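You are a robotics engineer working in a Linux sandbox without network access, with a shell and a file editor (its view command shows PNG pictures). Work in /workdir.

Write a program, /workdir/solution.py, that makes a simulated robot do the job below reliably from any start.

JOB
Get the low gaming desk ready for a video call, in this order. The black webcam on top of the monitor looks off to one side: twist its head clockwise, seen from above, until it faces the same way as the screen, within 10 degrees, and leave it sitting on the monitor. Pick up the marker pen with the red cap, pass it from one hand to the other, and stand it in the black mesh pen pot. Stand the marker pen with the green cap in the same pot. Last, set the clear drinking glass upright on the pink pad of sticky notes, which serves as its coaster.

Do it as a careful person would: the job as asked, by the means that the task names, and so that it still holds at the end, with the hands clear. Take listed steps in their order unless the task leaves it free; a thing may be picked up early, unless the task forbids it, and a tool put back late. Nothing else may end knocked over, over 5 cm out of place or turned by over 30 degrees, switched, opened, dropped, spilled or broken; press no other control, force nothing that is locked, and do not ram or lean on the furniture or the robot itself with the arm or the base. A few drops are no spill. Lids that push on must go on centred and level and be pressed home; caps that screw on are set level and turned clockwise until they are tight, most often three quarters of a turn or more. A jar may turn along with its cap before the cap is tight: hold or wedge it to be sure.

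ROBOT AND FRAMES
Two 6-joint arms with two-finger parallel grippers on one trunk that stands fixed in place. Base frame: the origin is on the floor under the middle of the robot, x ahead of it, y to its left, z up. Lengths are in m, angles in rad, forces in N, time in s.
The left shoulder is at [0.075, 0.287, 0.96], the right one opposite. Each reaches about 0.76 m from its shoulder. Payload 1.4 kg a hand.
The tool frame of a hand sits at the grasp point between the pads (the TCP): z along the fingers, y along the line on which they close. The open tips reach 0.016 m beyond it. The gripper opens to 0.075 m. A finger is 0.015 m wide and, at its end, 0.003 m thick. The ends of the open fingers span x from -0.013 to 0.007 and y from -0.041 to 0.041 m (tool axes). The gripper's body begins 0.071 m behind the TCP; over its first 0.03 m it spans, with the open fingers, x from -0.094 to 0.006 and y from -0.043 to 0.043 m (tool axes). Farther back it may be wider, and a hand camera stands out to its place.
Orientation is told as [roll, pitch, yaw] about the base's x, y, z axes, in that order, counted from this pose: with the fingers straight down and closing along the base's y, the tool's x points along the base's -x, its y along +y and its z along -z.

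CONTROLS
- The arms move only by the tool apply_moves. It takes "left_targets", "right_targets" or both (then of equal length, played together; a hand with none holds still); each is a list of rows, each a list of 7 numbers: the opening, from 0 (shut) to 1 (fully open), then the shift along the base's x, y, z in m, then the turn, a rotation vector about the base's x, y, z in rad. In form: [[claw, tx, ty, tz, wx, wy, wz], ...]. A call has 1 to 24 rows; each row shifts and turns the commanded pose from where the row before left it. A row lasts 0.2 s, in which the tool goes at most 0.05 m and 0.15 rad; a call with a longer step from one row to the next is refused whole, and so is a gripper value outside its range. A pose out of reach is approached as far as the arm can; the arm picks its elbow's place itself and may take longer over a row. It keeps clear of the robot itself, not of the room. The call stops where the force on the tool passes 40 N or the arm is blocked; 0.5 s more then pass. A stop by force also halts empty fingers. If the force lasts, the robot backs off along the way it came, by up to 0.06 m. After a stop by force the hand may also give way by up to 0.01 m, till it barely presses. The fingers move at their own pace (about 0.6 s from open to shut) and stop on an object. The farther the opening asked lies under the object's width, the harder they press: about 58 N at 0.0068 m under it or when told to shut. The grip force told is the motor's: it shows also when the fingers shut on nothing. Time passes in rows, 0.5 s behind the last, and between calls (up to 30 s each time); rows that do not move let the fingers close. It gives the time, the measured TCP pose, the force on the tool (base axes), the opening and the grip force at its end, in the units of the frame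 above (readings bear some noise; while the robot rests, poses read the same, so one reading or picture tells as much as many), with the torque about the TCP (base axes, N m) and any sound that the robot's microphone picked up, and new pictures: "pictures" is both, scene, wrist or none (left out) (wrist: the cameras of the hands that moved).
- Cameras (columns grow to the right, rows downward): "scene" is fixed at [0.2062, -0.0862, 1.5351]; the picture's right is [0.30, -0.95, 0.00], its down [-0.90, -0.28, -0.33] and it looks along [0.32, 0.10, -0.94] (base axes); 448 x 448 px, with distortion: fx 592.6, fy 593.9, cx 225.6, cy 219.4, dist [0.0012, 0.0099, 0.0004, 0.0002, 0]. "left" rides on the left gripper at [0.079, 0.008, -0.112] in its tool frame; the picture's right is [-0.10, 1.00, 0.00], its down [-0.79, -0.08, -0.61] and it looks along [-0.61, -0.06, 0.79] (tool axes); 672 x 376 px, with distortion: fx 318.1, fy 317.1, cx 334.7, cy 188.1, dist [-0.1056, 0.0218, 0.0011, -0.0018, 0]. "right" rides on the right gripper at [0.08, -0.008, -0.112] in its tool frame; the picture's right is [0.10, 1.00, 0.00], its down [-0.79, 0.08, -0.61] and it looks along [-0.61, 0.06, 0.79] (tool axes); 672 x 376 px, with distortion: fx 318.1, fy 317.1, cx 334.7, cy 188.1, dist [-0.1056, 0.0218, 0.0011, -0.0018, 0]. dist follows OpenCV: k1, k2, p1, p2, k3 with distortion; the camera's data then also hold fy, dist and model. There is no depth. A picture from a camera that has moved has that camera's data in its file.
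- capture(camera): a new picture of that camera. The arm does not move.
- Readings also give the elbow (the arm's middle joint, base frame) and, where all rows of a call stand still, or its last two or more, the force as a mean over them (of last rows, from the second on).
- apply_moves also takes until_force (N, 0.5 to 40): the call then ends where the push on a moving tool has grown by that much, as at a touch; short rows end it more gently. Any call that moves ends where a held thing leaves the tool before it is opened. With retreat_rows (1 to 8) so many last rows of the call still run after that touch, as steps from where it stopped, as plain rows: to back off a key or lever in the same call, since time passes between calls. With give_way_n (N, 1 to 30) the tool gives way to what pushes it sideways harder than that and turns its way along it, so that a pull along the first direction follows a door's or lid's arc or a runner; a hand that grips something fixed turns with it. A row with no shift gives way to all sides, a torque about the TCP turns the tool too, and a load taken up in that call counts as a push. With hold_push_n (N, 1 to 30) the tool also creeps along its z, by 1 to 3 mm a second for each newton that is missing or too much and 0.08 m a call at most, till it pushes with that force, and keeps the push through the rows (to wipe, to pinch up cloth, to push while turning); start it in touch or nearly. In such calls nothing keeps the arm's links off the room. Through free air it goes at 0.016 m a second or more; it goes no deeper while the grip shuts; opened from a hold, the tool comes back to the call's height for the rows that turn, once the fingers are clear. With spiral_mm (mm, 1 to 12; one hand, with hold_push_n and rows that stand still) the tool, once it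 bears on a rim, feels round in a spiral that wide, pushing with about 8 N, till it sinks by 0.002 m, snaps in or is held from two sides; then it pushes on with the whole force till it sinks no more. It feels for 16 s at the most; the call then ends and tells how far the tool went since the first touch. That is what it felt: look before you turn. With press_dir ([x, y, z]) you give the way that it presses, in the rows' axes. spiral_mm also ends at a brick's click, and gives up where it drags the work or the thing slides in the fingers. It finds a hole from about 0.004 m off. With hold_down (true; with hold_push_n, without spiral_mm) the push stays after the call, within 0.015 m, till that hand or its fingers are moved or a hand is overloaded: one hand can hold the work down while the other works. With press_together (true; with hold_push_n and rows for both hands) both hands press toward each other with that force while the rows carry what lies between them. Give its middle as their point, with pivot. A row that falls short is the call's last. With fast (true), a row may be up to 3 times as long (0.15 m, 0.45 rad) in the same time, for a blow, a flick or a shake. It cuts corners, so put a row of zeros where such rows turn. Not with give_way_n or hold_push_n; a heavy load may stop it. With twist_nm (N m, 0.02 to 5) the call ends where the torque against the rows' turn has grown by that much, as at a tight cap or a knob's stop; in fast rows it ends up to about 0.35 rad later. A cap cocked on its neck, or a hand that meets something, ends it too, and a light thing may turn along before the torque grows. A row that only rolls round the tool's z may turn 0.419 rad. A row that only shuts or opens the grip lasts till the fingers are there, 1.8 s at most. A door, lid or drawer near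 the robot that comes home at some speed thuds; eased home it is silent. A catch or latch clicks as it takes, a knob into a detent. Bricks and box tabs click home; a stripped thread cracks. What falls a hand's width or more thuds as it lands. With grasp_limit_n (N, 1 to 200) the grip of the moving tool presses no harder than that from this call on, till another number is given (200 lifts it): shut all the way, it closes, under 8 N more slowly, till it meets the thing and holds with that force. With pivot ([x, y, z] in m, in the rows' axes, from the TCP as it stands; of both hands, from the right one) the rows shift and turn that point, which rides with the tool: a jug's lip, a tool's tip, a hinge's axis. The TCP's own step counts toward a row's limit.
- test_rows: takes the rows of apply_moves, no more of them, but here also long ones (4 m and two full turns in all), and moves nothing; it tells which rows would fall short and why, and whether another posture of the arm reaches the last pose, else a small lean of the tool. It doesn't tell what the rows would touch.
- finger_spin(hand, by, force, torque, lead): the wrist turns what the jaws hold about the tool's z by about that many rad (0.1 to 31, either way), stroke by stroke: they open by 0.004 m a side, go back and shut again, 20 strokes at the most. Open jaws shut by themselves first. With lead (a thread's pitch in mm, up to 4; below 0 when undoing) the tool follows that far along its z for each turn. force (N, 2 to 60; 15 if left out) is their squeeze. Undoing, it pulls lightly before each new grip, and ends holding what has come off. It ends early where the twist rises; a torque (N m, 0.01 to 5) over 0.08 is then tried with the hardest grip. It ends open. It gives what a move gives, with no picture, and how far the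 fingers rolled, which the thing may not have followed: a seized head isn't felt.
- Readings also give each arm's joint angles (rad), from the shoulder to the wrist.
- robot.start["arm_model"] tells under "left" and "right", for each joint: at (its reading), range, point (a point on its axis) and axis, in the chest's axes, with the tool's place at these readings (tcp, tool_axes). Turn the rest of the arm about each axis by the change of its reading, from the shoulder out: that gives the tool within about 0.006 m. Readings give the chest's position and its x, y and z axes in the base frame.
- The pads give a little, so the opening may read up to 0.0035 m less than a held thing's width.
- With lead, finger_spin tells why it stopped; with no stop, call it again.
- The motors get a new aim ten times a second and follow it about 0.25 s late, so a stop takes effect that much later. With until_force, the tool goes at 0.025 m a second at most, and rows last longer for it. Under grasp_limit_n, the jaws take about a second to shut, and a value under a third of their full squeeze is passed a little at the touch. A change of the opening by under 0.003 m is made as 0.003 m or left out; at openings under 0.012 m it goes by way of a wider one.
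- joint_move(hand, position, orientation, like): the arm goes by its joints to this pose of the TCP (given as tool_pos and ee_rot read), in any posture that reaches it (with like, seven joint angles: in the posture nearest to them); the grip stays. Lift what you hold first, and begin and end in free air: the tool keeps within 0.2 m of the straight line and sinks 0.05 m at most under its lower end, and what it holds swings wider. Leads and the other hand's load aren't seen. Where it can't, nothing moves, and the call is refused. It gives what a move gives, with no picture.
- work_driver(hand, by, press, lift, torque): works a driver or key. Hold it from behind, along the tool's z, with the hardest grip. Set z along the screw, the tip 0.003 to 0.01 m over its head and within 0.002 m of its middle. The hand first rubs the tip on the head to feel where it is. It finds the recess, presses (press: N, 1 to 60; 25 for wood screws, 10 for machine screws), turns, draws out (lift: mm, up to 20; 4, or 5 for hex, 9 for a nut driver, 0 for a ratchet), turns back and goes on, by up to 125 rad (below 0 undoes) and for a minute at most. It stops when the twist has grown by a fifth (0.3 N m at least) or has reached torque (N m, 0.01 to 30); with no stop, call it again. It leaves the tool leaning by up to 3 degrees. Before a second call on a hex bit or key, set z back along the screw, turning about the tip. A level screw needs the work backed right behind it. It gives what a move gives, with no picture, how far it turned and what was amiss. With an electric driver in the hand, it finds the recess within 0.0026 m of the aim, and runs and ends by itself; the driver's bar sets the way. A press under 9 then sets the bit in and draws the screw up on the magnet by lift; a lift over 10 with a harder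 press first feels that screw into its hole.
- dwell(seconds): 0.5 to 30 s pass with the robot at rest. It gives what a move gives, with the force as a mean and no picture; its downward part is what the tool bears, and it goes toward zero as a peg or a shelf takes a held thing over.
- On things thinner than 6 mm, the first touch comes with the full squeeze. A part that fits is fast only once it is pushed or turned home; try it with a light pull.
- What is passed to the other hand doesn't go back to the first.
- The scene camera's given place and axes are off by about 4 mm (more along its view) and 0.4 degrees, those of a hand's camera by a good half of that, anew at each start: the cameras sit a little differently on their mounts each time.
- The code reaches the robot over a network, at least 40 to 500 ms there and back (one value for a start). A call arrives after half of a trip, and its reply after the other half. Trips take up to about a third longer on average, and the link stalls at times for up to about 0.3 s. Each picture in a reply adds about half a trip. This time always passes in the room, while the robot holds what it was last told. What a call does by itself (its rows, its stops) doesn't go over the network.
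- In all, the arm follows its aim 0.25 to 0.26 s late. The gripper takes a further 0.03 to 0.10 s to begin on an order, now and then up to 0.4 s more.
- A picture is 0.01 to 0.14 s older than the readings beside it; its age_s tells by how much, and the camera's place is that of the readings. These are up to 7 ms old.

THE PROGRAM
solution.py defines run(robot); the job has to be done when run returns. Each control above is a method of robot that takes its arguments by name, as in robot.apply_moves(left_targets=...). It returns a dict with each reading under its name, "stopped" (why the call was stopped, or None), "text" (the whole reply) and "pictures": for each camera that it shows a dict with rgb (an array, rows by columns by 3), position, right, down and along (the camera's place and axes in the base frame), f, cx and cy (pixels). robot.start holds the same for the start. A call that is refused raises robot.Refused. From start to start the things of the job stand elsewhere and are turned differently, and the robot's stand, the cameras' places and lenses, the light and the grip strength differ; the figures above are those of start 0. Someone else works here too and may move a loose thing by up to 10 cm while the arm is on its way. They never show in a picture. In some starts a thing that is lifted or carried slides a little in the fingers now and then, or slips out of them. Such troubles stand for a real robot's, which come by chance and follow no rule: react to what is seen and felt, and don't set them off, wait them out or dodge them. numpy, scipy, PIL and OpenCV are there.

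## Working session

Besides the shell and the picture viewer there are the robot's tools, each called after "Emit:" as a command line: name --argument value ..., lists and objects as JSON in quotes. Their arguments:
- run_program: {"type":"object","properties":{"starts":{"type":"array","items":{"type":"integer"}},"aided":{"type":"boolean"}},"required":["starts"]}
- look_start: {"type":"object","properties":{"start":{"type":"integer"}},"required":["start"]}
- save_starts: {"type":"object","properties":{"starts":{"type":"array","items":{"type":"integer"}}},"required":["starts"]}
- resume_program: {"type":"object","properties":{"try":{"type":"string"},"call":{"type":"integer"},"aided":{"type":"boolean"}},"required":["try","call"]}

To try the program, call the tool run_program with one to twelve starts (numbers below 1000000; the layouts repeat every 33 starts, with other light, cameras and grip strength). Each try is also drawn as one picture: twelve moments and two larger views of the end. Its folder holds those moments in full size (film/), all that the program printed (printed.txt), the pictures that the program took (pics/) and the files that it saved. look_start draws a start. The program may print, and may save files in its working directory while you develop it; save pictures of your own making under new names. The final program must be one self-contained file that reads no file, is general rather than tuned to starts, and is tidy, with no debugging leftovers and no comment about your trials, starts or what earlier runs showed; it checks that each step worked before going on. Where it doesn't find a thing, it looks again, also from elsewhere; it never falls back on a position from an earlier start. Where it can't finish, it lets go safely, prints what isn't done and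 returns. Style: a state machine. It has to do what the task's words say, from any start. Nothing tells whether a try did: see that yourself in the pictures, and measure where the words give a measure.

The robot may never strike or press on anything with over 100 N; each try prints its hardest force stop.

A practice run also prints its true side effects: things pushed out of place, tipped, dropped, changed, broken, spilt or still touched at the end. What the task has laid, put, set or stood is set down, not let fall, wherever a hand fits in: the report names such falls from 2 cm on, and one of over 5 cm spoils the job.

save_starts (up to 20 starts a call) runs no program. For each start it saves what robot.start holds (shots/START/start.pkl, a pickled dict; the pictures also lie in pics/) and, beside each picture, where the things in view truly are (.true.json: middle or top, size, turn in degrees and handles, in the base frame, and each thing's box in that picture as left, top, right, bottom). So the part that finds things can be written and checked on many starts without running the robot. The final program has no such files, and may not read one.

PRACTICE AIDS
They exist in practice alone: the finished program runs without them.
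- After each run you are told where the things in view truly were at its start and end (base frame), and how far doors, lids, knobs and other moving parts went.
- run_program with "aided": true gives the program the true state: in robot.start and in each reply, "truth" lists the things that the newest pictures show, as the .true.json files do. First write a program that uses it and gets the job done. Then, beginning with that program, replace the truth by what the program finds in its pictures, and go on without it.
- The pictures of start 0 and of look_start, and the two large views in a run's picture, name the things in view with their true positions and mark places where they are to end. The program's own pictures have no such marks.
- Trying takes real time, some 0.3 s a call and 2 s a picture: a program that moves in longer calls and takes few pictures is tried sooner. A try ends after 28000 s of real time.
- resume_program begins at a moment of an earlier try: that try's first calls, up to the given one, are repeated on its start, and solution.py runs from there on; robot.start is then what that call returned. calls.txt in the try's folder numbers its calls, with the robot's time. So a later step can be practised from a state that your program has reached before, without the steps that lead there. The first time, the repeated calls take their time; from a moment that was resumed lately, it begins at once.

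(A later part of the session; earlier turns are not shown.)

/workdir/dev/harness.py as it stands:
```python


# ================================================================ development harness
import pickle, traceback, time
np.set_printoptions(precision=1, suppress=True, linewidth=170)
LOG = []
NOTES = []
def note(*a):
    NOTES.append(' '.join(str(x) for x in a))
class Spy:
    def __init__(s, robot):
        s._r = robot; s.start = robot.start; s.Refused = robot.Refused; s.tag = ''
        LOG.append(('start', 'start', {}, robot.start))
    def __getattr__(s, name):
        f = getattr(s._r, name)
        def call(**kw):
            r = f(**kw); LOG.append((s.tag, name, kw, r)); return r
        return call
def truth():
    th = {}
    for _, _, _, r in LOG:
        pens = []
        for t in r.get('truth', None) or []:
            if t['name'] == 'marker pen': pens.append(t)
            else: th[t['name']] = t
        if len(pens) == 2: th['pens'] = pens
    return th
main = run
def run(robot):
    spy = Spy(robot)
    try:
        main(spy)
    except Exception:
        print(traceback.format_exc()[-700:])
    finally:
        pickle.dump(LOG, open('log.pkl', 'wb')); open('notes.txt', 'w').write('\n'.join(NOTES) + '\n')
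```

```bash
cd /workdir/dev; cat src/a_core.py
```

```text
"""Gets a gaming desk ready for a video call: webcam, two marker pens, drinking glass.

The arms' readings are off by some degrees, so the hand cameras first survey the desk and the
arms are calibrated from those pictures. Each thing is then found by fitting its shape to fresh
pictures just before it is handled, and each step is checked before the next one begins.
Lengths are in m and angles in rad, unless a name or a comment says degrees.
"""
import cv2
import numpy as np
from scipy.spatial.distance import cdist
from scipy.spatial.transform import Rotation

UP = np.array([0.0, 0.0, 1.0])
FINGERS_DOWN = np.diag([-1.0, 1.0, -1.0])
FULL_OPENING = 0.075
TIP_REACH = 0.016
DESK_GUESS = 0.31       # about how high a low desk is; the pictures tell it exactly


class Trouble(Exception):
    """A step did not go as planned."""


# ---------------------------------------------------------------- geometry

def norm(v):
    return np.linalg.norm(v, axis=-1)


def unit(v):
    v = np.asarray(v, float)
    return v / np.maximum(norm(v), 1e-12)[..., None]


def turn(vector):
    return cv2.Rodrigues(np.asarray(vector, float))[0]


def turn_between(start, end):
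    return Rotation.from_matrix(end @ start.T).as_rotvec()


def heading(angle):
    return np.stack([np.cos(angle), np.sin(angle), np.zeros_like(angle)], -1)


def attitude(yaw, tilt=0.0, side=0.0):
    """Tool axes, from degrees: fingers tilted forward and to their left, then turned about z."""
    return Rotation.from_euler('xyz', [side, -tilt, yaw], degrees=True).as_matrix() @ FINGERS_DOWN


# ---------------------------------------------------------------- arms and their cameras

class Arm:
    """An arm's kinematics, and what is known of the errors in its readings."""

    JOINTS = [0, 1, 3, 4, 5, 6]
    STIFFNESS = np.array([80.0, 80.0, 80.0, 10.0, 10.0, 10.0])      # N m a rad

    def __init__(self, name, start):
        model, chest = start['arm_model'][name], np.array(start['chest position'])
        self.name, self.chest = name, chest
        self.rest = np.array(model['at'])[self.JOINTS]
        self.stops = np.array(model['range'])[self.JOINTS].T
        self.low, self.high = self.stops.copy()
        self.low[2] = max(self.low[2], 0.35)    # a straighter elbow gains little reach and is hard to steer
        self.points = np.array(model['point'])[self.JOINTS] + chest
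        self.axes = unit(np.array(model['axis'])[self.JOINTS])
        self.rest_tcp = np.array(model['tcp']) + chest
        self.rest_axes = Rotation.from_matrix(np.array(model['tool_axes']).T).as_matrix()
        self.offsets = np.zeros(6)      # true minus read joint angles
        self.shift = np.zeros(3)        # true minus read place of the TCP, in tool axes
        self.mount = np.zeros(3)        # true minus told place of the camera on the hand
        self.slack = np.zeros(6)        # further turn and shift of the hand in its present posture

    def joints(self, reply):
        return np.array(reply[self.name + '_joint angles'])[self.JOINTS]

    def chain(self, angles):
        """TCP, tool axes, and each joint's point and axis at these joint angles."""
        rot, move, points, axes = np.eye(3), np.zeros(3), [], []
        for point, axis, angle in zip(self.points, self.axes, angles - self.rest):
            points.append(rot @ point + move)
            axes.append(rot @ axis)
            rot = rot @ turn(axis * angle)
            move = points[-1] - rot @ point
        return rot @ self.rest_tcp + move, rot @ self.rest_axes, np.array(points), np.array(axes)

    def true_pose(self, angles, slack=None):
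        slack = self.slack if slack is None else slack
        tcp, axes = self.chain(angles + self.offsets)[:2]
        return tcp + axes @ self.shift + slack[3:], turn(slack[:3]) @ axes

    def clears_chest(self, angles):
        """Whether the forearm keeps off the ledge under the robot's chest."""
        x, _, z = (np.linspace(*self.chain(angles)[2][2:4], 20) - self.chest).T
        return np.hypot(np.maximum(x - 0.158, 0), np.maximum(np.abs(z + 0.118) - 0.022, 0)).min() > 0.054

    def sag(self, angles, offset):
        """How far each joint gives under a newton of weight that hangs at an offset from the TCP, in tool axes."""
        tcp, tool, points, axes = self.chain(angles)
        return np.cross(axes, tcp + tool @ offset - points) @ -UP / self.STIFFNESS

    def solve(self, tcp, axes, angles, margin=0.0):
        """Joint readings, near the given ones, that truly bring the tool to a pose; and the miss."""
        angles = angles.copy()
        for _ in range(60):
            at, at_axes = self.true_pose(angles)
            error = np.r_[tcp - at, 0.15 * turn_between(at_axes, axes)]
            points, joint_axes = self.chain(angles + self.offsets)[2:]
            rates = np.c_[np.cross(joint_axes, at - points), 0.15 * joint_axes].T
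            push = error @ rates
            rates[:, ((angles >= self.high - margin) & (push > 0)) | ((angles <= self.low + margin) & (push < 0))] = 0
            step = np.linalg.solve(rates.T @ rates + 1e-4 * np.eye(6), error @ rates)
            if np.abs(step).max() < 1e-5:
                break
            angles = np.clip(angles + step * min(1.0, 0.3 / np.abs(step).max()), self.low + margin, self.high - margin)
        return angles, norm(error)


class View:
    """A picture of a hand camera, with the place from which it was truly taken."""

    def __init__(self, arm, reply):
        picture = reply['pictures'][arm.name]
        self.arm, self.rgb = arm, picture['rgb']
        self.angles, self.width = arm.joints(reply), reply[arm.name + '_width']
        self.lens = np.array([[picture['f'], 0, picture['cx']], [0, picture['fy'], picture['cy']], [0, 0, 1]])
        self.distortion = np.array(picture['dist'], float)
        tcp, tool = arm.chain(self.angles)[:2]
        axes = Rotation.from_matrix(np.array([picture[key] for key in ('right', 'down', 'along')]).T).as_matrix()
        self.seat, self.seat_axes = tool.T @ (np.array(picture['position']) - tcp), tool.T @ axes
        self.slack = np.zeros(6)
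        self.update()
        self.clear = self.beside_fingers()
        self.maps = {}

    def update(self):
        self.tcp, self.tool = self.arm.true_pose(self.angles, self.slack)
        self.place = self.tcp + self.tool @ (self.seat + self.arm.mount)
        self.axes = self.tool @ self.seat_axes

    def project(self, points):
        """Pixels of points in the base frame; far outside the picture where they cannot show."""
        c = (points - self.place) @ self.axes
        ahead = (np.abs(c[..., 0]) < 1.6 * c[..., 2]) & (np.abs(c[..., 1]) < 1.6 * c[..., 2])
        depth = np.where(ahead, c[..., 2], 1.0)
        x, y = c[..., 0] / depth, c[..., 1] / depth
        k1, k2, p1, p2 = self.distortion[:4]
        r = x * x + y * y
        radial = 1 + r * (k1 + k2 * r)
        u = self.lens[0, 0] * (x * radial + 2 * p1 * x * y + p2 * (r + 2 * x * x)) + self.lens[0, 2]
        v = self.lens[1, 1] * (y * radial + 2 * p2 * x * y + p1 * (r + 2 * y * y)) + self.lens[1, 2]
        return np.where(ahead[..., None], np.stack([u, v], -1), -999.0)

    def rays(self, pixels):
        """Unit directions of pixels, in the camera's axes."""
        flat = cv2.undistortPointsIter(np.asarray(pixels, float).reshape(-1, 1, 2), self.lens, self.distortion,
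                                       None, None, (cv2.TERM_CRITERIA_COUNT, 20, 0))[:, 0]
        return unit(np.c_[flat, np.ones(len(flat))])

    def on_level(self, pixels, height):
        rays = self.rays(pixels) @ self.axes.T
        return self.place + rays * (height - self.place[2]) / rays[:, 2:]

    def beside_fingers(self):
        """1 where the picture shows the room, 0 where it shows the hand itself."""
        clear = np.ones(self.rgb.shape[:2], np.float32)
        clear[int(self.lens[1, 2]) + 90:] = 0
        outline = np.array([[0.009, -0.001, 0.018], [0.009, 0.005, 0.018], [-0.011, -0.001, 0.018],
                            [0.009, 0.039, -0.062], [-0.045, -0.001, -0.05], [0.009, 0.027, -0.03]])
        for side in (-1, 1):
            corners = (outline + [0, self.width / 2, 0]) * [1, side, 1]
            pixels = np.round(self.project(self.tcp + corners @ self.tool.T)).astype(np.int32)
            cv2.fillConvexPoly(clear, cv2.convexHull(pixels), 0)
        return clear

    def map(self, kind):
        """The picture as the function `kind` sees it, blank where the hand is."""
        if kind not in self.maps:
            values = kind(self.rgb.astype(np.float32) / 255).astype(np.float32)
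            self.maps[kind] = values * (self.clear if values.ndim == 2 else self.clear[..., None])
        return self.maps[kind]

    def sample(self, image, pixels):
        grid = pixels.reshape(-1, pixels.shape[-2], 2).astype(np.float32)
        values = np.concatenate([cv2.remap(image, grid[i:i + 30000], None, cv2.INTER_LINEAR)
                                 for i in range(0, len(grid), 30000)])
        return values.reshape(pixels.shape[:-1] + image.shape[2:])


def camera_mount(view):
    """How far a camera sits from its told place on the hand, from the open fingers before a plain wall."""
    grey = cv2.GaussianBlur(view.rgb.mean(2).astype(np.float32), (0, 0), 0.7)
    true_tips = np.array([[0.0058, side * (view.width / 2 + 0.0002), TIP_REACH] for side in (-1, 1)])
    seen_tips = []
    for side, pixel in zip((-1, 1), view.project(view.tcp + true_tips @ view.tool.T)):
        corner = pixel.astype(int) - [20, 16]
        patch = cv2.resize(grey[corner[1]:corner[1] + 56, corner[0]:corner[0] + 40], None, fx=4, fy=4,
                           interpolation=cv2.INTER_CUBIC)
        dark, light = np.percentile(patch, [5, 70])
        labels, sizes = cv2.connectedComponentsWithStats((patch < (dark + light) / 2).astype(np.uint8))[1:3]
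        if len(sizes) != 2 or light < 1.3 * dark:
            return None
        rows, columns = np.nonzero(labels)
        top = rows.min()
        if not 8 < top < 130:
            return None
        inner = np.mean([side * (side * columns[rows == top + k]).min() - side / 2 for k in range(32, 64, 4)])
        pixels = (np.array([[columns[rows < top + 4].mean(), top], [inner, top + 46]]) + 0.5) / 4 - 0.5 + corner
        rays = view.rays(pixels) @ view.seat_axes.T
        apex, edge = view.seat + rays * (TIP_REACH - view.seat[2]) / rays[:, 2:]
        seen_tips.append([apex[0], edge[1], TIP_REACH])
    seen_tips = np.array(seen_tips)
    scale = np.ptp(true_tips[:, 1]) / np.ptp(seen_tips[:, 1])
    mount = true_tips.mean(0) - scale * (seen_tips.mean(0) - view.seat) - view.seat
    return mount if norm(mount) < 0.012 and np.ptp(seen_tips[:, 0]) < 0.0015 else None


class Calibration:
    """Finds the errors of both arms by making rays to the same marks on the screen and the desk meet."""

    ARM_SPREAD = np.r_[np.radians([0.6, 0.6, 0.7, 2.0, 1.5, 2.5]), [0.003] * 3]
    SLACK_SPREAD = np.r_[[0.003] * 3, [0.0013] * 3]
    RAY_NOISE = 0.002
    ANCHORS = 16

    def __init__(self, arms):
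        self.arms, self.views, self.marks, self.pairs = arms, [], [], []
        down, y = np.meshgrid(np.arange(0, 0.42, 0.001), np.arange(-0.42, 0.4, 0.001), indexing='ij')
        self.planes = [np.stack([np.full_like(y, 0.555), y, 0.77 - down], -1),
                       np.stack([0.64 - down, y, np.full_like(y, 0.33)], -1)]

    @staticmethod
    def find_marks(view, plane):
        """Marks in the picture laid flat on a plane: their places there, their looks and their rays."""
        pixels = view.project(plane).astype(np.float32)
        flat = cv2.remap((255 * (view.rgb.mean(2) / 255) ** 0.7).astype(np.uint8), pixels, None, cv2.INTER_CUBIC)
        mask = cv2.erode((view.sample(view.clear, pixels) > 0.99).astype(np.uint8), np.ones((9, 9), np.uint8))
        sift = cv2.SIFT_create(contrastThreshold=0.025)
        spots = {spot.pt: spot for spot in sift.detect(flat, mask) if spot.size > 2.5}
        spots = sorted(spots.values(), key=lambda spot: -spot.response)[:700]
        if len(spots) < 20:
            return None
        for spot in spots:
            spot.angle = 0
        spots, looks = sift.compute(flat, spots)
        places = np.float32([spot.pt for spot in spots])
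        rays = view.rays(cv2.remap(pixels, places[None], None, cv2.INTER_LINEAR)[0])
        return places, np.sqrt(looks / looks.sum(1, keepdims=True)), rays

    @staticmethod
    def match(first, second):
        """The rays, in each of two pictures, to the marks that they share on a plane."""
        if first is None or second is None:
            return None
        unlike = 1 - first[1] @ second[1].T + (norm(first[0][:, None] - second[0]) > 150)
        best, runner_up = np.partition(unlike, 1, axis=1)[:, :2].T
        i = np.nonzero(best < 0.7 * runner_up)[0]
        j = unlike[i].argmin(1)
        if len(i) < 15:
            return None
        agree = cv2.findHomography(first[0][i], second[0][j], cv2.RANSAC, 2.0)[1][:, 0] > 0
        if agree.sum() < 15:
            return None
        stride = agree.sum() // 80 + 1
        return first[2][i[agree][::stride]], second[2][j[agree][::stride]]

    def add(self, view):
        """Ties a picture to the first ones; tells by how many marks."""
        marks, tied = [self.find_marks(view, plane) for plane in self.planes], 0
        for index, other in enumerate(self.marks[:self.ANCHORS]):
            shared = [rays for rays in map(self.match, other, marks) if rays]
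            if shared and norm(self.views[index].place - view.place) > 0.03:
                self.pairs.append((index, len(self.views), *map(np.vstack, zip(*shared))))
                tied += len(self.pairs[-1][2])
        self.views.append(view)
        self.marks.append(marks)
        return tied

    def solve(self, rounds, tolerance):
        """Gauss-Newton rounds, with a tolerance for wrong matches that shrinks; tells the typical gap."""
        count = len(self.views)
        spread = np.r_[np.tile(self.ARM_SPREAD, 2), np.tile(self.SLACK_SPREAD, count)]
        gaps = [[np.inf]]
        for k in range(rounds if self.pairs else 0):
            limit = max(self.RAY_NOISE, tolerance * 0.65 ** k)
            stiffness, pull, gaps = np.zeros((6 * count, 6 * count)), np.zeros(6 * count), []
            for i, j, rays_i, rays_j in self.pairs:
                a, b = rays_i @ self.views[i].axes.T, rays_j @ self.views[j].axes.T
                line = self.views[j].place - self.views[i].place
                along, normal = unit(line), np.cross(a, b)
                across_a, across_b = np.cross(along, a), np.cross(b, along)
                scale = np.hypot(norm(across_a), norm(across_b))[:, None]
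                gap = normal @ along / scale[:, 0]
                slide = (normal - np.outer(normal @ along, along)) / norm(line)
                rates = np.c_[np.cross(a, across_b), -slide, np.cross(b, across_a), slide] / scale
                weighted = rates.T / (1 + (gap / limit) ** 2) ** 2 / max(limit, 2 * self.RAY_NOISE) ** 2
                rows = np.r_[6 * i:6 * i + 6, 6 * j:6 * j + 6]
                stiffness[np.ix_(rows, rows)] += weighted @ rates
                pull[rows] += weighted @ gap
                gaps.append(np.abs(gap))
            links = np.vstack([self.camera_rates(i) for i in range(count)])
            errors = np.concatenate([np.r_[arm.offsets, arm.shift] for arm in self.arms] + [v.slack for v in self.views])
            errors -= np.linalg.solve(links.T @ stiffness @ links + np.diag(spread ** -2),
                                      links.T @ pull + errors / spread ** 2)
            for arm, values in zip(self.arms, errors[:18].reshape(2, 9)):
                arm.offsets, arm.shift = values[:6], values[6:]
            for view, values in zip(self.views, errors[18:].reshape(-1, 6)):
                view.slack = values
                view.update()
        return np.median(np.concatenate(gaps))

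    def camera_rates(self, index):
        """How a picture's camera turns and shifts with each of the unknown errors."""
        view = self.views[index]
        points, axes = view.arm.chain(view.angles + view.arm.offsets)[2:]
        rates = np.zeros((6, 18 + 6 * len(self.views)))
        arm, own = 9 * self.arms.index(view.arm), 18 + 6 * index
        rates[:, arm:arm + 6] = np.c_[axes, np.cross(axes, view.place - points)].T
        rates[3:, arm + 6:arm + 9] = view.tool
        rates[:, own:own + 6] = np.eye(6)
        rates[3:, own:own + 3] = np.cross(np.eye(3), view.place - view.tcp).T
        return rates

    def screen(self):
        """A point of the screen and the yaw of the way to its back, from where the rays meet."""
        points = []
        for i, j, rays_i, rays_j in self.pairs:
            a, b = rays_i @ self.views[i].axes.T, rays_j @ self.views[j].axes.T
            normal = np.cross(a, b)
            reach = np.sum(np.cross(self.views[j].place - self.views[i].place, b) * normal, 1) / norm(normal) ** 2
            points.append((self.views[i].place + reach[:, None] * a)[norm(normal) > 0.25])
        points = np.vstack(points)
        points = points[points[:, 2] > DESK_GUESS + 0.12]
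        if len(points) < 100:
            raise Trouble('the screen was not found')
        middle, fit = np.median(points, 0), np.zeros(3)
        terms, depths = np.c_[np.ones(len(points)), (points - middle)[:, 1:]], points[:, 0] - middle[0]
        for limit in (0.05, 0.02, 0.01, 0.005, 0.003):
            near = np.abs(terms @ fit - depths) < limit
            fit = np.linalg.lstsq(terms[near], depths[near], rcond=None)[0]
        return middle + [fit[0], 0, 0], -np.arctan(fit[1])
```

```bash
cd /workdir/dev; cat src/b_find.py
```

```text
# ---------------------------------------------------------------- what the pictures show

def ramp(values, low, high):
    return np.clip((values - low) / (high - low), 0, 1)


def shares(rgb):
    """The shares of red, green and blue in each pixel."""
    rgb = cv2.GaussianBlur(rgb, (0, 0), 0.6) + 0.015
    return np.moveaxis(rgb / rgb.sum(2, keepdims=True), 2, 0)


def red(rgb):
    r, g, b = shares(rgb)
    return ramp(r - np.maximum(g, b), 0.12, 0.3) * ramp(np.abs(g - b), 0.11, 0.06)


def green(rgb):
    r, g, b = shares(rgb)
    return ramp(g - np.maximum(r, b), 0.05, 0.16) * ramp(b - r, 0.16, 0.1)


def pink(rgb):
    r, g, b = shares(rgb)
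    return ramp(r - g, 0.03, 0.06) * ramp(r - g, 0.22, 0.17) * ramp(b - g, -0.005, 0.012) \
        * ramp(r - b, -0.01, 0.01) * ramp(rgb.mean(2), 0.12, 0.25)


def white(rgb):
    return ramp(np.ptp(shares(rgb), axis=0), 0.16, 0.09) * ramp(rgb.mean(2), 0.08, 0.25)


def brightness(rgb):
    return np.log(cv2.GaussianBlur(rgb.mean(2), (0, 0), 0.7) + 0.03)


def edges(rgb):
    """The direction of each edge as a vector at twice its angle, of length near 1 where it is clear."""
    level = cv2.GaussianBlur(np.sqrt(rgb + 0.01), (0, 0), 0.7)
    du, dv = (cv2.Sobel(level, cv2.CV_32F, *order, scale=1 / 8) for order in ((1, 0), (0, 1)))
    uu, uv, vv = (cv2.GaussianBlur(product.mean(2), (0, 0), 0.7) for product in (du * du, du * dv, dv * dv))
    size = np.sqrt(uu + vv + 1e-9)
    return np.dstack([vv - uu, -2 * uv]) / (size * (size + 0.012))[..., None]


def colour_at(view, kind, points):
    return view.sample(view.map(kind), view.project(points))


def edge_at(view, points, tangents):
    """From -1 to 1: whether the picture has an edge that runs along the tangent at each point."""
    pixels = view.project(points)
    du, dv = np.moveaxis(unit(view.project(points + 0.001 * tangents) - pixels), -1, 0)
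    seen = view.sample(view.map(edges), pixels)
    return seen[..., 0] * (du * du - dv * dv) + seen[..., 1] * 2 * du * dv


# ---------------------------------------------------------------- shapes of the things
# Each function rates an array of guesses against one picture: 0 for no likeness, near 1 at best.

PAD_SIDE, PAD_HEIGHT = 0.076, 0.010
POT_RADIUS, POT_HEIGHT, POT_DEPTH = 0.040, 0.098, 0.091
GLASS_RADIUS, GLASS_HEIGHT, GLASS_TAPER = 0.039, 0.092, 0.05
PEN_LENGTH, PEN_RADIUS, CAP_LENGTH, PLUG_LENGTH = 0.135, 0.0087, 0.046, 0.006
HEAD_LENGTH, HEAD_HEIGHT, HEAD_DEPTH = 0.093, 0.033, 0.0245


def rate_pad(view, guesses):
    """Guesses: the middle of the pad's top, and its yaw."""
    normals = heading(guesses[:, 3, None] + np.repeat(np.arange(4), 12) * np.pi / 2)
    tangents = np.cross(UP, normals)
    border = guesses[:, None, :3] + PAD_SIDE / 2 * (normals + np.tile(np.linspace(-0.9, 0.9, 12), 4)[:, None] * tangents)
    facing = np.sum((view.place - border) * normals, -1) > 0
    outline = border - PAD_HEIGHT * facing[..., None] * UP
    inside = np.mean([colour_at(view, pink, border - depth * normals) for depth in (0.002, 0.008, 0.02)], 0)
    outside = colour_at(view, pink, outline + 0.002 * normals)
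    return np.mean(inside * (0.6 + 0.4 * edge_at(view, border, tangents)) - 0.5 * outside, 1)


def upward(guesses):
    """A vessel's axis: upright, unless the guesses tell its lean along x and y after the middle of its rim."""
    lean = guesses[..., 3:] if guesses.shape[-1] > 3 else 0 * guesses[..., :2]
    return unit(np.concatenate([lean, np.ones_like(lean[..., :1])], -1))


def rate_rim(view, guesses, radii, count=72):
    """Guesses: the middle of a rim, whose edges have these radii."""
    up = upward(guesses)[:, None]
    normals = unit(np.cross(heading(np.arange(count) * 2 * np.pi / count), up))
    middle, tangents = guesses[:, None, :3] - 0.001 * up, np.cross(up, normals)
    return np.mean([edge_at(view, middle + radius * normals, tangents).mean(1) for radius in radii], 0)


def rate_sides(view, guesses, radius, height, taper):
    """Guesses: the middle of the rim of a vessel, whose sides are rated."""
    up, depths = upward(guesses)[:, None], np.linspace(0.05, 0.95, 16)[:, None] * height
    line, radii = guesses[:, None, :3] - depths * up, radius - taper * depths
    above = np.sum((view.place - line) * up, -1, keepdims=True)
    sight = view.place - line - above * up
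    share = np.clip((radii + taper * above) / norm(sight)[..., None], -1, 1)
    normals = [share * unit(sight) + sign * np.sqrt(1 - share ** 2) * np.cross(up, unit(sight)) for sign in (-1, 1)]
    return np.mean([edge_at(view, line + radii * normal, up + taper * normal).mean(1) for normal in normals], 0)


def rate_pot(view, guesses):
    return 0.8 * rate_rim(view, guesses, [POT_RADIUS - 0.0025, POT_RADIUS + 0.0005]) \
        + 0.2 * rate_sides(view, guesses, POT_RADIUS, POT_HEIGHT, 0.0)


def rate_glass(view, guesses):
    return 0.65 * rate_rim(view, guesses, [GLASS_RADIUS - 0.002, GLASS_RADIUS]) \
        + 0.35 * rate_sides(view, guesses, GLASS_RADIUS, GLASS_HEIGHT, GLASS_TAPER)


def rate_pen(view, guesses, colour):
    """Guesses: the pen's middle, and the direction toward its cap."""
    along = np.linspace(-PEN_LENGTH / 2 + 0.002, PEN_LENGTH / 2 - 0.002, 44)
    cap = ramp(along, PEN_LENGTH / 2 - CAP_LENGTH, PEN_LENGTH / 2 - CAP_LENGTH + 0.001)
    barrel = (1 - cap) * (along > PLUG_LENGTH - PEN_LENGTH / 2)
    axis = unit(guesses[:, None, 3:])
    line = guesses[:, None, :3] + along[:, None] * axis
    side = PEN_RADIUS * unit(np.cross(axis, view.place - line))
    front = np.cross(side, axis)
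    skin = [line + 0.8 * front + sign * 0.6 * side for sign in (-1, 1)]
    coloured, pale = (np.mean([colour_at(view, kind, points) for points in skin], 0) for kind in (colour, white))
    spill = np.mean([colour_at(view, colour, line + sign * 1.3 * side) for sign in (-1, 1)], 0)
    outline = np.mean([edge_at(view, line + sign * side, axis) for sign in (-1, 1)], 0)
    return np.mean((1 - barrel) * (coloured - 0.5 * spill) + barrel * (0.4 * pale - coloured) + 0.6 * outline, 1)


def head_outline():
    """Points round the face of the webcam's head, and their normals, as (along, up)."""
    straight, radius = (HEAD_LENGTH - HEAD_HEIGHT) / 2, HEAD_HEIGHT / 2
    angles = np.r_[np.linspace(-1.5, 1.5, 16), [np.pi / 2] * 16]
    normals = np.c_[np.cos(angles), np.sin(angles)]
    points = np.c_[straight * np.r_[np.ones(16), np.linspace(0.95, -0.95, 16)], np.zeros(32)] + radius * normals
    return np.r_[points, -points], np.r_[normals, -normals]


def rate_head(view, guesses, up):
    """Guesses: the middle of the webcam's head, and the yaw of the way to its back."""
    along = unit(np.cross(up, heading(guesses[:, 3])))
    back, face = np.cross(along, up)[:, None], np.stack([along, np.broadcast_to(up, along.shape)], 1)
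    points, normals = (part @ face for part in head_outline())
    points = points + guesses[:, None, :3]
    total = 0
    for sign in (-1, 1):
        rim = points + sign * HEAD_DEPTH / 2 * back
        sight = unit(view.place - rim)
        sees_face, sees_side = sign * np.sum(sight * back, -1), np.sum(sight * normals, -1)
        outward = unit(normals * np.abs(sees_face)[..., None] + sign * back * np.abs(sees_side)[..., None])
        step = 0.005 * norm(view.place - rim)[..., None] * outward
        outer, inner = view.project(rim + step), view.project(rim - step)
        seen = (view.sample(view.clear, outer) > 0.99) & (view.sample(view.clear, inner) > 0.99)
        contrast = view.sample(view.map(brightness), outer) - view.sample(view.map(brightness), inner)
        total += np.mean(np.tanh(1.5 * contrast) * seen * (sees_face * sees_side < 0), 1)
    return total


# ---------------------------------------------------------------- fitting shapes to pictures

def grid(*ranges):
    return np.stack(np.meshgrid(*ranges, indexing='ij'), -1).reshape(-1, len(ranges))


def rate(shape, views, guesses, *details):
    guesses = np.atleast_2d(guesses)
    return np.concatenate([np.mean([shape(view, guesses[i:i + 2000], *details) for view in views], 0)
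                           for i in range(0, len(guesses), 2000)])


def climb(score, start, spread, rounds=14):
    """The best guess near a start, by drawing ever closer round the best ones; and its score."""
    draws, spread = np.random.default_rng(0), np.asarray(spread, float)
    middle, shape = np.array(start, float), np.eye(len(spread))
    for _ in range(rounds):
        steps = draws.standard_normal((40, len(spread))) @ np.linalg.cholesky(shape).T
        steps = np.r_[steps, -steps]
        best = steps[np.argsort(-score(middle + steps * spread))[:12]]
        middle += best.mean(0) * spread
        shape = 0.4 * shape + 0.6 * best.T @ best / len(best) + 1e-9 * np.eye(len(spread))
    return middle, score(middle[None])[0]


def peaks(seeds, values, spacing, count):
    """The best few of the seeds that lie apart."""
    order, best = np.argsort(-values), []
    while len(order) and len(best) < count:
        best.append(seeds[order[0]])
        order = order[np.any(np.abs(seeds[order] - best[-1]) > spacing, 1)]
    return np.array(best)


def search(score, seeds, spread, tries=4):
    """The best of the climbs from a few good seeds; and its score."""
    starts = peaks(seeds, score(seeds), 2.5 * np.asarray(spread), tries)
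    return max((climb(score, start, spread) for start in starts), key=lambda fit: fit[1])


def best_rating(shape, views, guess, *details):
    """The mean rating of a guess in the two pictures that show it best."""
    return np.mean(sorted(shape(view, guess[None], *details)[0] for view in views)[-2:])


def find_pad(views, area, level, free=0.0):
    """The pad within an area (x from, x to, y from, y to), its height free by so much; and its rating."""
    seeds = grid(np.arange(*area[:2], 0.012), np.arange(*area[2:], 0.012), [level + PAD_HEIGHT], [-0.5, 0, 0.5])
    pad = search(lambda guesses: rate(rate_pad, views, guesses), seeds, [0.006, 0.006, free, 0.2], 2)[0]
    return pad, best_rating(rate_pad, views, pad)


def find_vessel(shape, views, area, heights, free=0.0, apart=None):
    """The middle of the pot's or the glass's rim within an area, and not at the place `apart`; and its rating."""
    seeds = grid(np.arange(*area[:2], 0.003), np.arange(*area[2:], 0.003), heights)
    if apart is not None:
        seeds = seeds[norm(seeds - apart) > 0.06]
    seeds = seeds[np.argsort(-rate(rate_rim, views, seeds, [GLASS_RADIUS], 24))[:300]]
    rim = search(lambda guesses: rate(shape, views, guesses), seeds, [0.002, 0.002, free])[0]
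    return rim, best_rating(shape, views, rim)


def find_glass(views, area, level, pot):
    """The glass on the desk or on the pad, else on top of something higher; and its rating."""
    fits = [find_vessel(rate_glass, views, area, level + GLASS_HEIGHT + base, apart=pot) for base in (0, PAD_HEIGHT)]
    if max(rating for _, rating in fits) < 0.4:
        fits.append(find_vessel(rate_glass, views, area, level + GLASS_HEIGHT + np.arange(0.016, 0.11, 0.005), 0.002, pot))
    return max(fits, key=lambda fit: fit[1])


def fit_pen(views, seeds, colour, spread, tries=1):
    pen = search(lambda guesses: rate(rate_pen, views, guesses, colour), np.atleast_2d(seeds), spread, tries)[0]
    return np.r_[pen[:3], unit(pen[3:])], best_rating(rate_pen, views, pen, colour)


def find_pen(views, area, level, colour):
    """A pen that lies or leans anywhere within an area of the desk; and its rating."""
    spots = grid(np.arange(*area[:2], 0.007), np.arange(*area[2:], 0.007), level + np.arange(PEN_RADIUS, 0.125, 0.007))
    around = 0.004 * np.r_[np.eye(3), -np.eye(3)]
    spots = peaks(spots, np.mean([colour_at(view, colour, spots[:, None] + around) for view in views], (0, 2)), 0.008, 16)
    which, yaws, slopes, ends = grid(np.arange(len(spots)), np.arange(0, 2 * np.pi, 0.15), np.radians(np.arange(-60, 61, 12)),
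                                     [CAP_LENGTH - PEN_LENGTH, PEN_LENGTH - PLUG_LENGTH]).T
    axes = heading(yaws) * np.cos(slopes)[:, None] + np.outer(np.sin(slopes), UP)
    seeds = np.c_[spots[which.astype(int)] + ends[:, None] / 2 * axes, axes]
    seeds = seeds[seeds[:, 2] - np.abs(seeds[:, 5]) * PEN_LENGTH / 2 > level - 0.005]
    return fit_pen(views, seeds, colour, [0.006] * 3 + [0.1] * 3, 12)


def find_potted_pen(views, pot, colour):
    """A pen that stands in the pot; and its rating."""
    def pens(guesses):
        foot, top = (pot + np.c_[part, np.zeros(len(part))] for part in np.hsplit(guesses, 2))
        axes = unit(top - foot + POT_DEPTH * UP)
        return np.c_[foot - (POT_DEPTH - 0.003) * UP + PEN_LENGTH / 2 * axes, axes]

    def score(guesses):
        outside = np.maximum(norm(guesses.reshape(-1, 2, 2)) - POT_RADIUS + PEN_RADIUS, 0).sum(1)
        return rate(rate_pen, views, pens(guesses), colour) - 30 * outside

    pen = pens(search(score, grid(*[np.linspace(-0.028, 0.028, 8)] * 4), [0.004] * 4)[0][None])[0]
    return pen, best_rating(rate_pen, views, pen, colour)


def cap_rating(views, pen, colour):
    """How much of a pen's cap has this colour, in the picture that shows it best."""
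    cap = pen[:3] + np.linspace(PEN_LENGTH / 2 - 0.03, PEN_LENGTH / 2, 12)[:, None] * pen[3:]
    return max(colour_at(view, colour, cap).mean() for view in views)
```

```bash
cd /workdir/dev; cat src/c_move.py; cat dbg.py build.sh
```

```text
# ---------------------------------------------------------------- room to move
# Bodies are sets of balls: rows of x, y, z and radius.

def balls(points, radius):
    return np.c_[points, np.broadcast_to(radius, len(points))]


def hand_balls(tcp, axes, opening):
    finger = [(x, side * (opening / 2 + radius), z, radius) for side in (-1, 1)
              for z, radius, back in ((0.014, 0.002, -0.008), (0.003, 0.0025, -0.009), (-0.012, 0.006, -0.012),
                                      (-0.03, 0.012, -0.018), (-0.055, 0.018, -0.03)) for x in (0.006 - radius, back)]
    body = np.array(finger + [(-0.044, 0, -0.11, 0.05), (-0.044, 0, -0.17, 0.05), (0.08, 0, -0.12, 0.025)])
    return balls(tcp + body[:, :3] @ axes.T, body[:, 3])


def pen_balls(pen):
    return balls(pen[:3] + np.linspace(-0.059, 0.059, 20)[:, None] * pen[3:], PEN_RADIUS + 0.0005)


def vessel_balls(rim, depths=(0, 0.03, 0.06, 0.085)):
    ring = rim[:3] + GLASS_RADIUS * heading(np.arange(48) * np.pi / 24)
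    return balls(np.vstack([ring - depth * UP for depth in depths]), 0.002)


def gap(first, second):
    return np.min(cdist(first[:, :3], second[:, :3]) - first[:, 3:] - second[:, 3])


# ---------------------------------------------------------------- moving

BRISK, CALM, SLOW = (0.03, 0.1), (0.012, 0.07), (0.004, 0.035)      # shift and turn in a row


def backed(pose, distance, rise=0.0):
    """A pose that lies back along the fingers from another, and higher."""
    return pose[0] - distance * pose[1][:, 2] + rise * UP, pose[1]


def waypoints(poses, pace):
    """The poses, one a row, of a way through the given ones that eases in and out."""
    legs = np.array([np.r_[b[0] - a[0], turn_between(a[1], b[1])] for a, b in zip(poses, poses[1:])])
    marks = np.r_[0, np.cumsum(np.maximum(norm(legs[:, :3]) / pace[0], norm(legs[:, 3:]) / pace[1]) + 1e-9)]
    count = int(np.ceil(marks[-1])) + 2
    speeds = np.minimum(np.minimum(np.arange(count), np.arange(count)[::-1]) + 1, 3)
    for mark in np.cumsum(speeds) / speeds.sum() * marks[-1]:
        leg = min(np.searchsorted(marks, mark), len(legs)) - 1
        step = legs[leg] * (mark - marks[leg]) / (marks[leg + 1] - marks[leg])
        yield poses[leg][0] + step[:3], turn(step[3:]) @ poses[leg][1]


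class Hand:
    """Moves one arm to true poses and takes its pictures.

    Friction holds each joint back behind its command, so the command leads by as much, whichever
    way the joint turns; how much that is, is learnt from where the joints come to rest. The
    command also makes up for what the soft joints give under a load.
    """

    USUAL_LEAD = np.array([0.004, 0.011, 0.008, 0.007, 0.007, 0.005])

    def __init__(self, name, job):
        self.name, self.job = name, job
        self.arm = Arm(name, job.robot.start)
        self.opening = float(np.clip(self.width, 0, FULL_OPENING))
        self.command = self.angles
        self.lead_down, self.lead_up = -self.USUAL_LEAD, self.USUAL_LEAD
        self.load, self.load_at = 0.0, np.zeros(3)      # the weight that the hand bears, and where, in tool axes

    @property
    def width(self):
        return self.job.reply[self.name + '_width']

    @property
    def angles(self):
        return self.arm.joints(self.job.reply)

    def pose(self):
        return self.arm.true_pose(self.angles)

    def miss(self, tcp, axes):
        at, at_axes = self.pose()
        return np.r_[tcp - at, turn_between(at_axes, axes)]

    def reaches(self, tcp, axes, margin=0.025):
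        angles, miss = self.arm.solve(tcp, axes, self.arm.rest, margin)
        return miss < 0.0005 and self.arm.clears_chest(angles)

    def can_follow(self, *poses, margin=0.025):
        """Whether the arm can pass through poses from here, with a little room to spare toward the robot's body."""
        if not all(self.reaches(*pose, margin) for pose in poses[::-1]):
            return False
        aims = [self.arm.chain(self.arm.solve(tcp - [0.006, 0, 0], axes, self.arm.rest, 0.02)[0])[:2] for tcp, axes in poses]
        rows = [[1.0, *(aim[0] - last[0]), *turn_between(last[1], aim[1])]
                for last, aim in zip([self.arm.chain(self.command), *aims], aims)]
        return 'would fall short' not in self.job.robot.test_rows(**{self.name + '_targets': rows})['text']

    def send(self, rows, **options):
        """Plays rows; a call that ends early is trouble."""
        for part in np.array_split(np.array(rows), (len(rows) + 23) // 24):
            reply = self.job.reply = self.job.robot.apply_moves(**{self.name + '_targets': part.tolist()}, **options)
            cause = reply['stopped'] or next((key for key in reply if 'out of reach' in key), None)
            if cause:
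                self.command = self.angles
                raise Trouble(f'the {self.name} hand was stopped ({cause})')

    def move(self, *goals, pace=BRISK, free=True, load=None):
        """Takes the TCP through poses, to bear `load` at their end; `free` says that it presses on nothing."""
        angles, rows, poses = self.angles, [], list(waypoints([self.pose(), *goals], pace))
        lead = self.command - angles + self.load * self.arm.sag(angles, self.load_at)
        aim = self.arm.chain(self.command)[:2]
        for pose, self.load in zip(poses, np.linspace(self.load, self.load if load is None else load, len(poses))):
            before = angles
            for ahead in np.arange(0, 0.05, 0.002):     # the way bends round the chest where it has to
                angles = self.arm.solve(pose[0] + [ahead, 0, 0], pose[1], angles, 0.004)[0]
                if self.arm.clears_chest(angles):
                    break
            lead = np.clip(lead + 8 * (angles - before), self.lead_down, self.lead_up)
            self.command = np.clip(angles + lead - self.load * self.arm.sag(angles, self.load_at),
                                   self.arm.stops[0] + 0.001, self.arm.stops[1] - 0.001)
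            last, aim = aim, self.arm.chain(self.command)[:2]
            step = np.r_[aim[0] - last[0], turn_between(last[1], aim[1])]
            parts = int(max(norm(step[:3]) / 0.048, norm(step[3:]) / 0.145)) + 1
            rows += [[self.opening / FULL_OPENING, *(step / parts)]] * parts
        self.send(rows)
        if free:
            short, usual = 0.6 * (angles - self.angles), self.USUAL_LEAD
            self.lead_up = np.clip(self.lead_up + short * (lead >= self.lead_up), 0.2 * usual, 2.2 * usual)
            self.lead_down = np.clip(self.lead_down + short * (lead <= self.lead_down), -2.2 * usual, -0.2 * usual)

    def settle(self, pose, tolerance=0.001, tries=5):
        """Moves to a pose close by, and works off what it then still misses."""
        for _ in range(tries):
            miss = self.miss(*pose)
            if norm(miss[:3]) < tolerance and norm(miss[3:]) < 15 * tolerance:
                break
            self.move(pose, pace=SLOW)

    def creep(self, pose, distance, steps):
        """Comes along the fingers to a pose in steps, each of which mends the miss of the one before."""
        for left in np.linspace(distance, 0, steps + 1)[1:]:
            self.move(backed(pose, left), pace=SLOW)

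    def grip(self, opening, force=None):
        """Sets the jaws' opening, with a limit to their squeeze, and waits till they are there."""
        self.opening = float(np.clip(opening, 0, FULL_OPENING))
        self.send([[self.opening / FULL_OPENING, 0, 0, 0, 0, 0, 0]] * 3, **({'grasp_limit_n': force} if force else {}))

    def picture(self):
        return View(self.arm, {**self.job.reply, **self.job.robot.capture(camera=self.name)})

    def look(self):
        """A picture that is tied to the earlier ones, which also tells where the hand truly is."""
        view = self.picture()
        self.job.calibration.add(view)
        self.job.calibration.solve(6, 0.012)
        view.update()
        self.arm.slack = view.slack
        return view
def short(t):
    return f"{t['name'][:3]}{(np.array(t['centre'])*1000).round().astype(int).tolist()}".replace(' ', '') + (f" now {t['now']}" if 'now' in t else f" y{t['yaw']:.0f} t{t['tilt']}")
NAMES = lambda tag: ['webcam head', 'webcam'] if tag[0] == 'h' else ['tumbler', 'sticky notes', 'pen pot'] if tag[0] == 'g' else ['marker pen']
def mark(self, tag, n='left', goal=None, camera=None):
    self.robot.tag = tag
    r = self.robot.capture(camera=camera or n)
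    h = getattr(self, n)
    o = [tag, n[0], (h.pose()[0] * 1000).round(1), 'w', round(h.width * 1000, 1), 'g', self.reply[n + '_gripper_force']]
    if goal is not None: o += ['miss', h.miss(*goal) * [1e3, 1e3, 1e3, 57, 57, 57]]
    o += [short(t) for t in r.get('truth') or [] if t['name'] in NAMES(tag)]
    o += [l for l in self.reply['text'].split('\n') if 'sound' in l]
    note(*o); self.robot.tag = ''
Job.mark = mark
#!/bin/bash
# usage: build.sh [experiment files...]   (no args: the final program)
cd /workdir/dev
if [ $# -eq 0 ]; then cat src/*.py | grep -v '#dbg$' > ../solution.py; else cat src/*.py harness.py "$@" > ../solution.py; fi
python3 -m py_compile ../solution.py && rm -rf ../__pycache__
```

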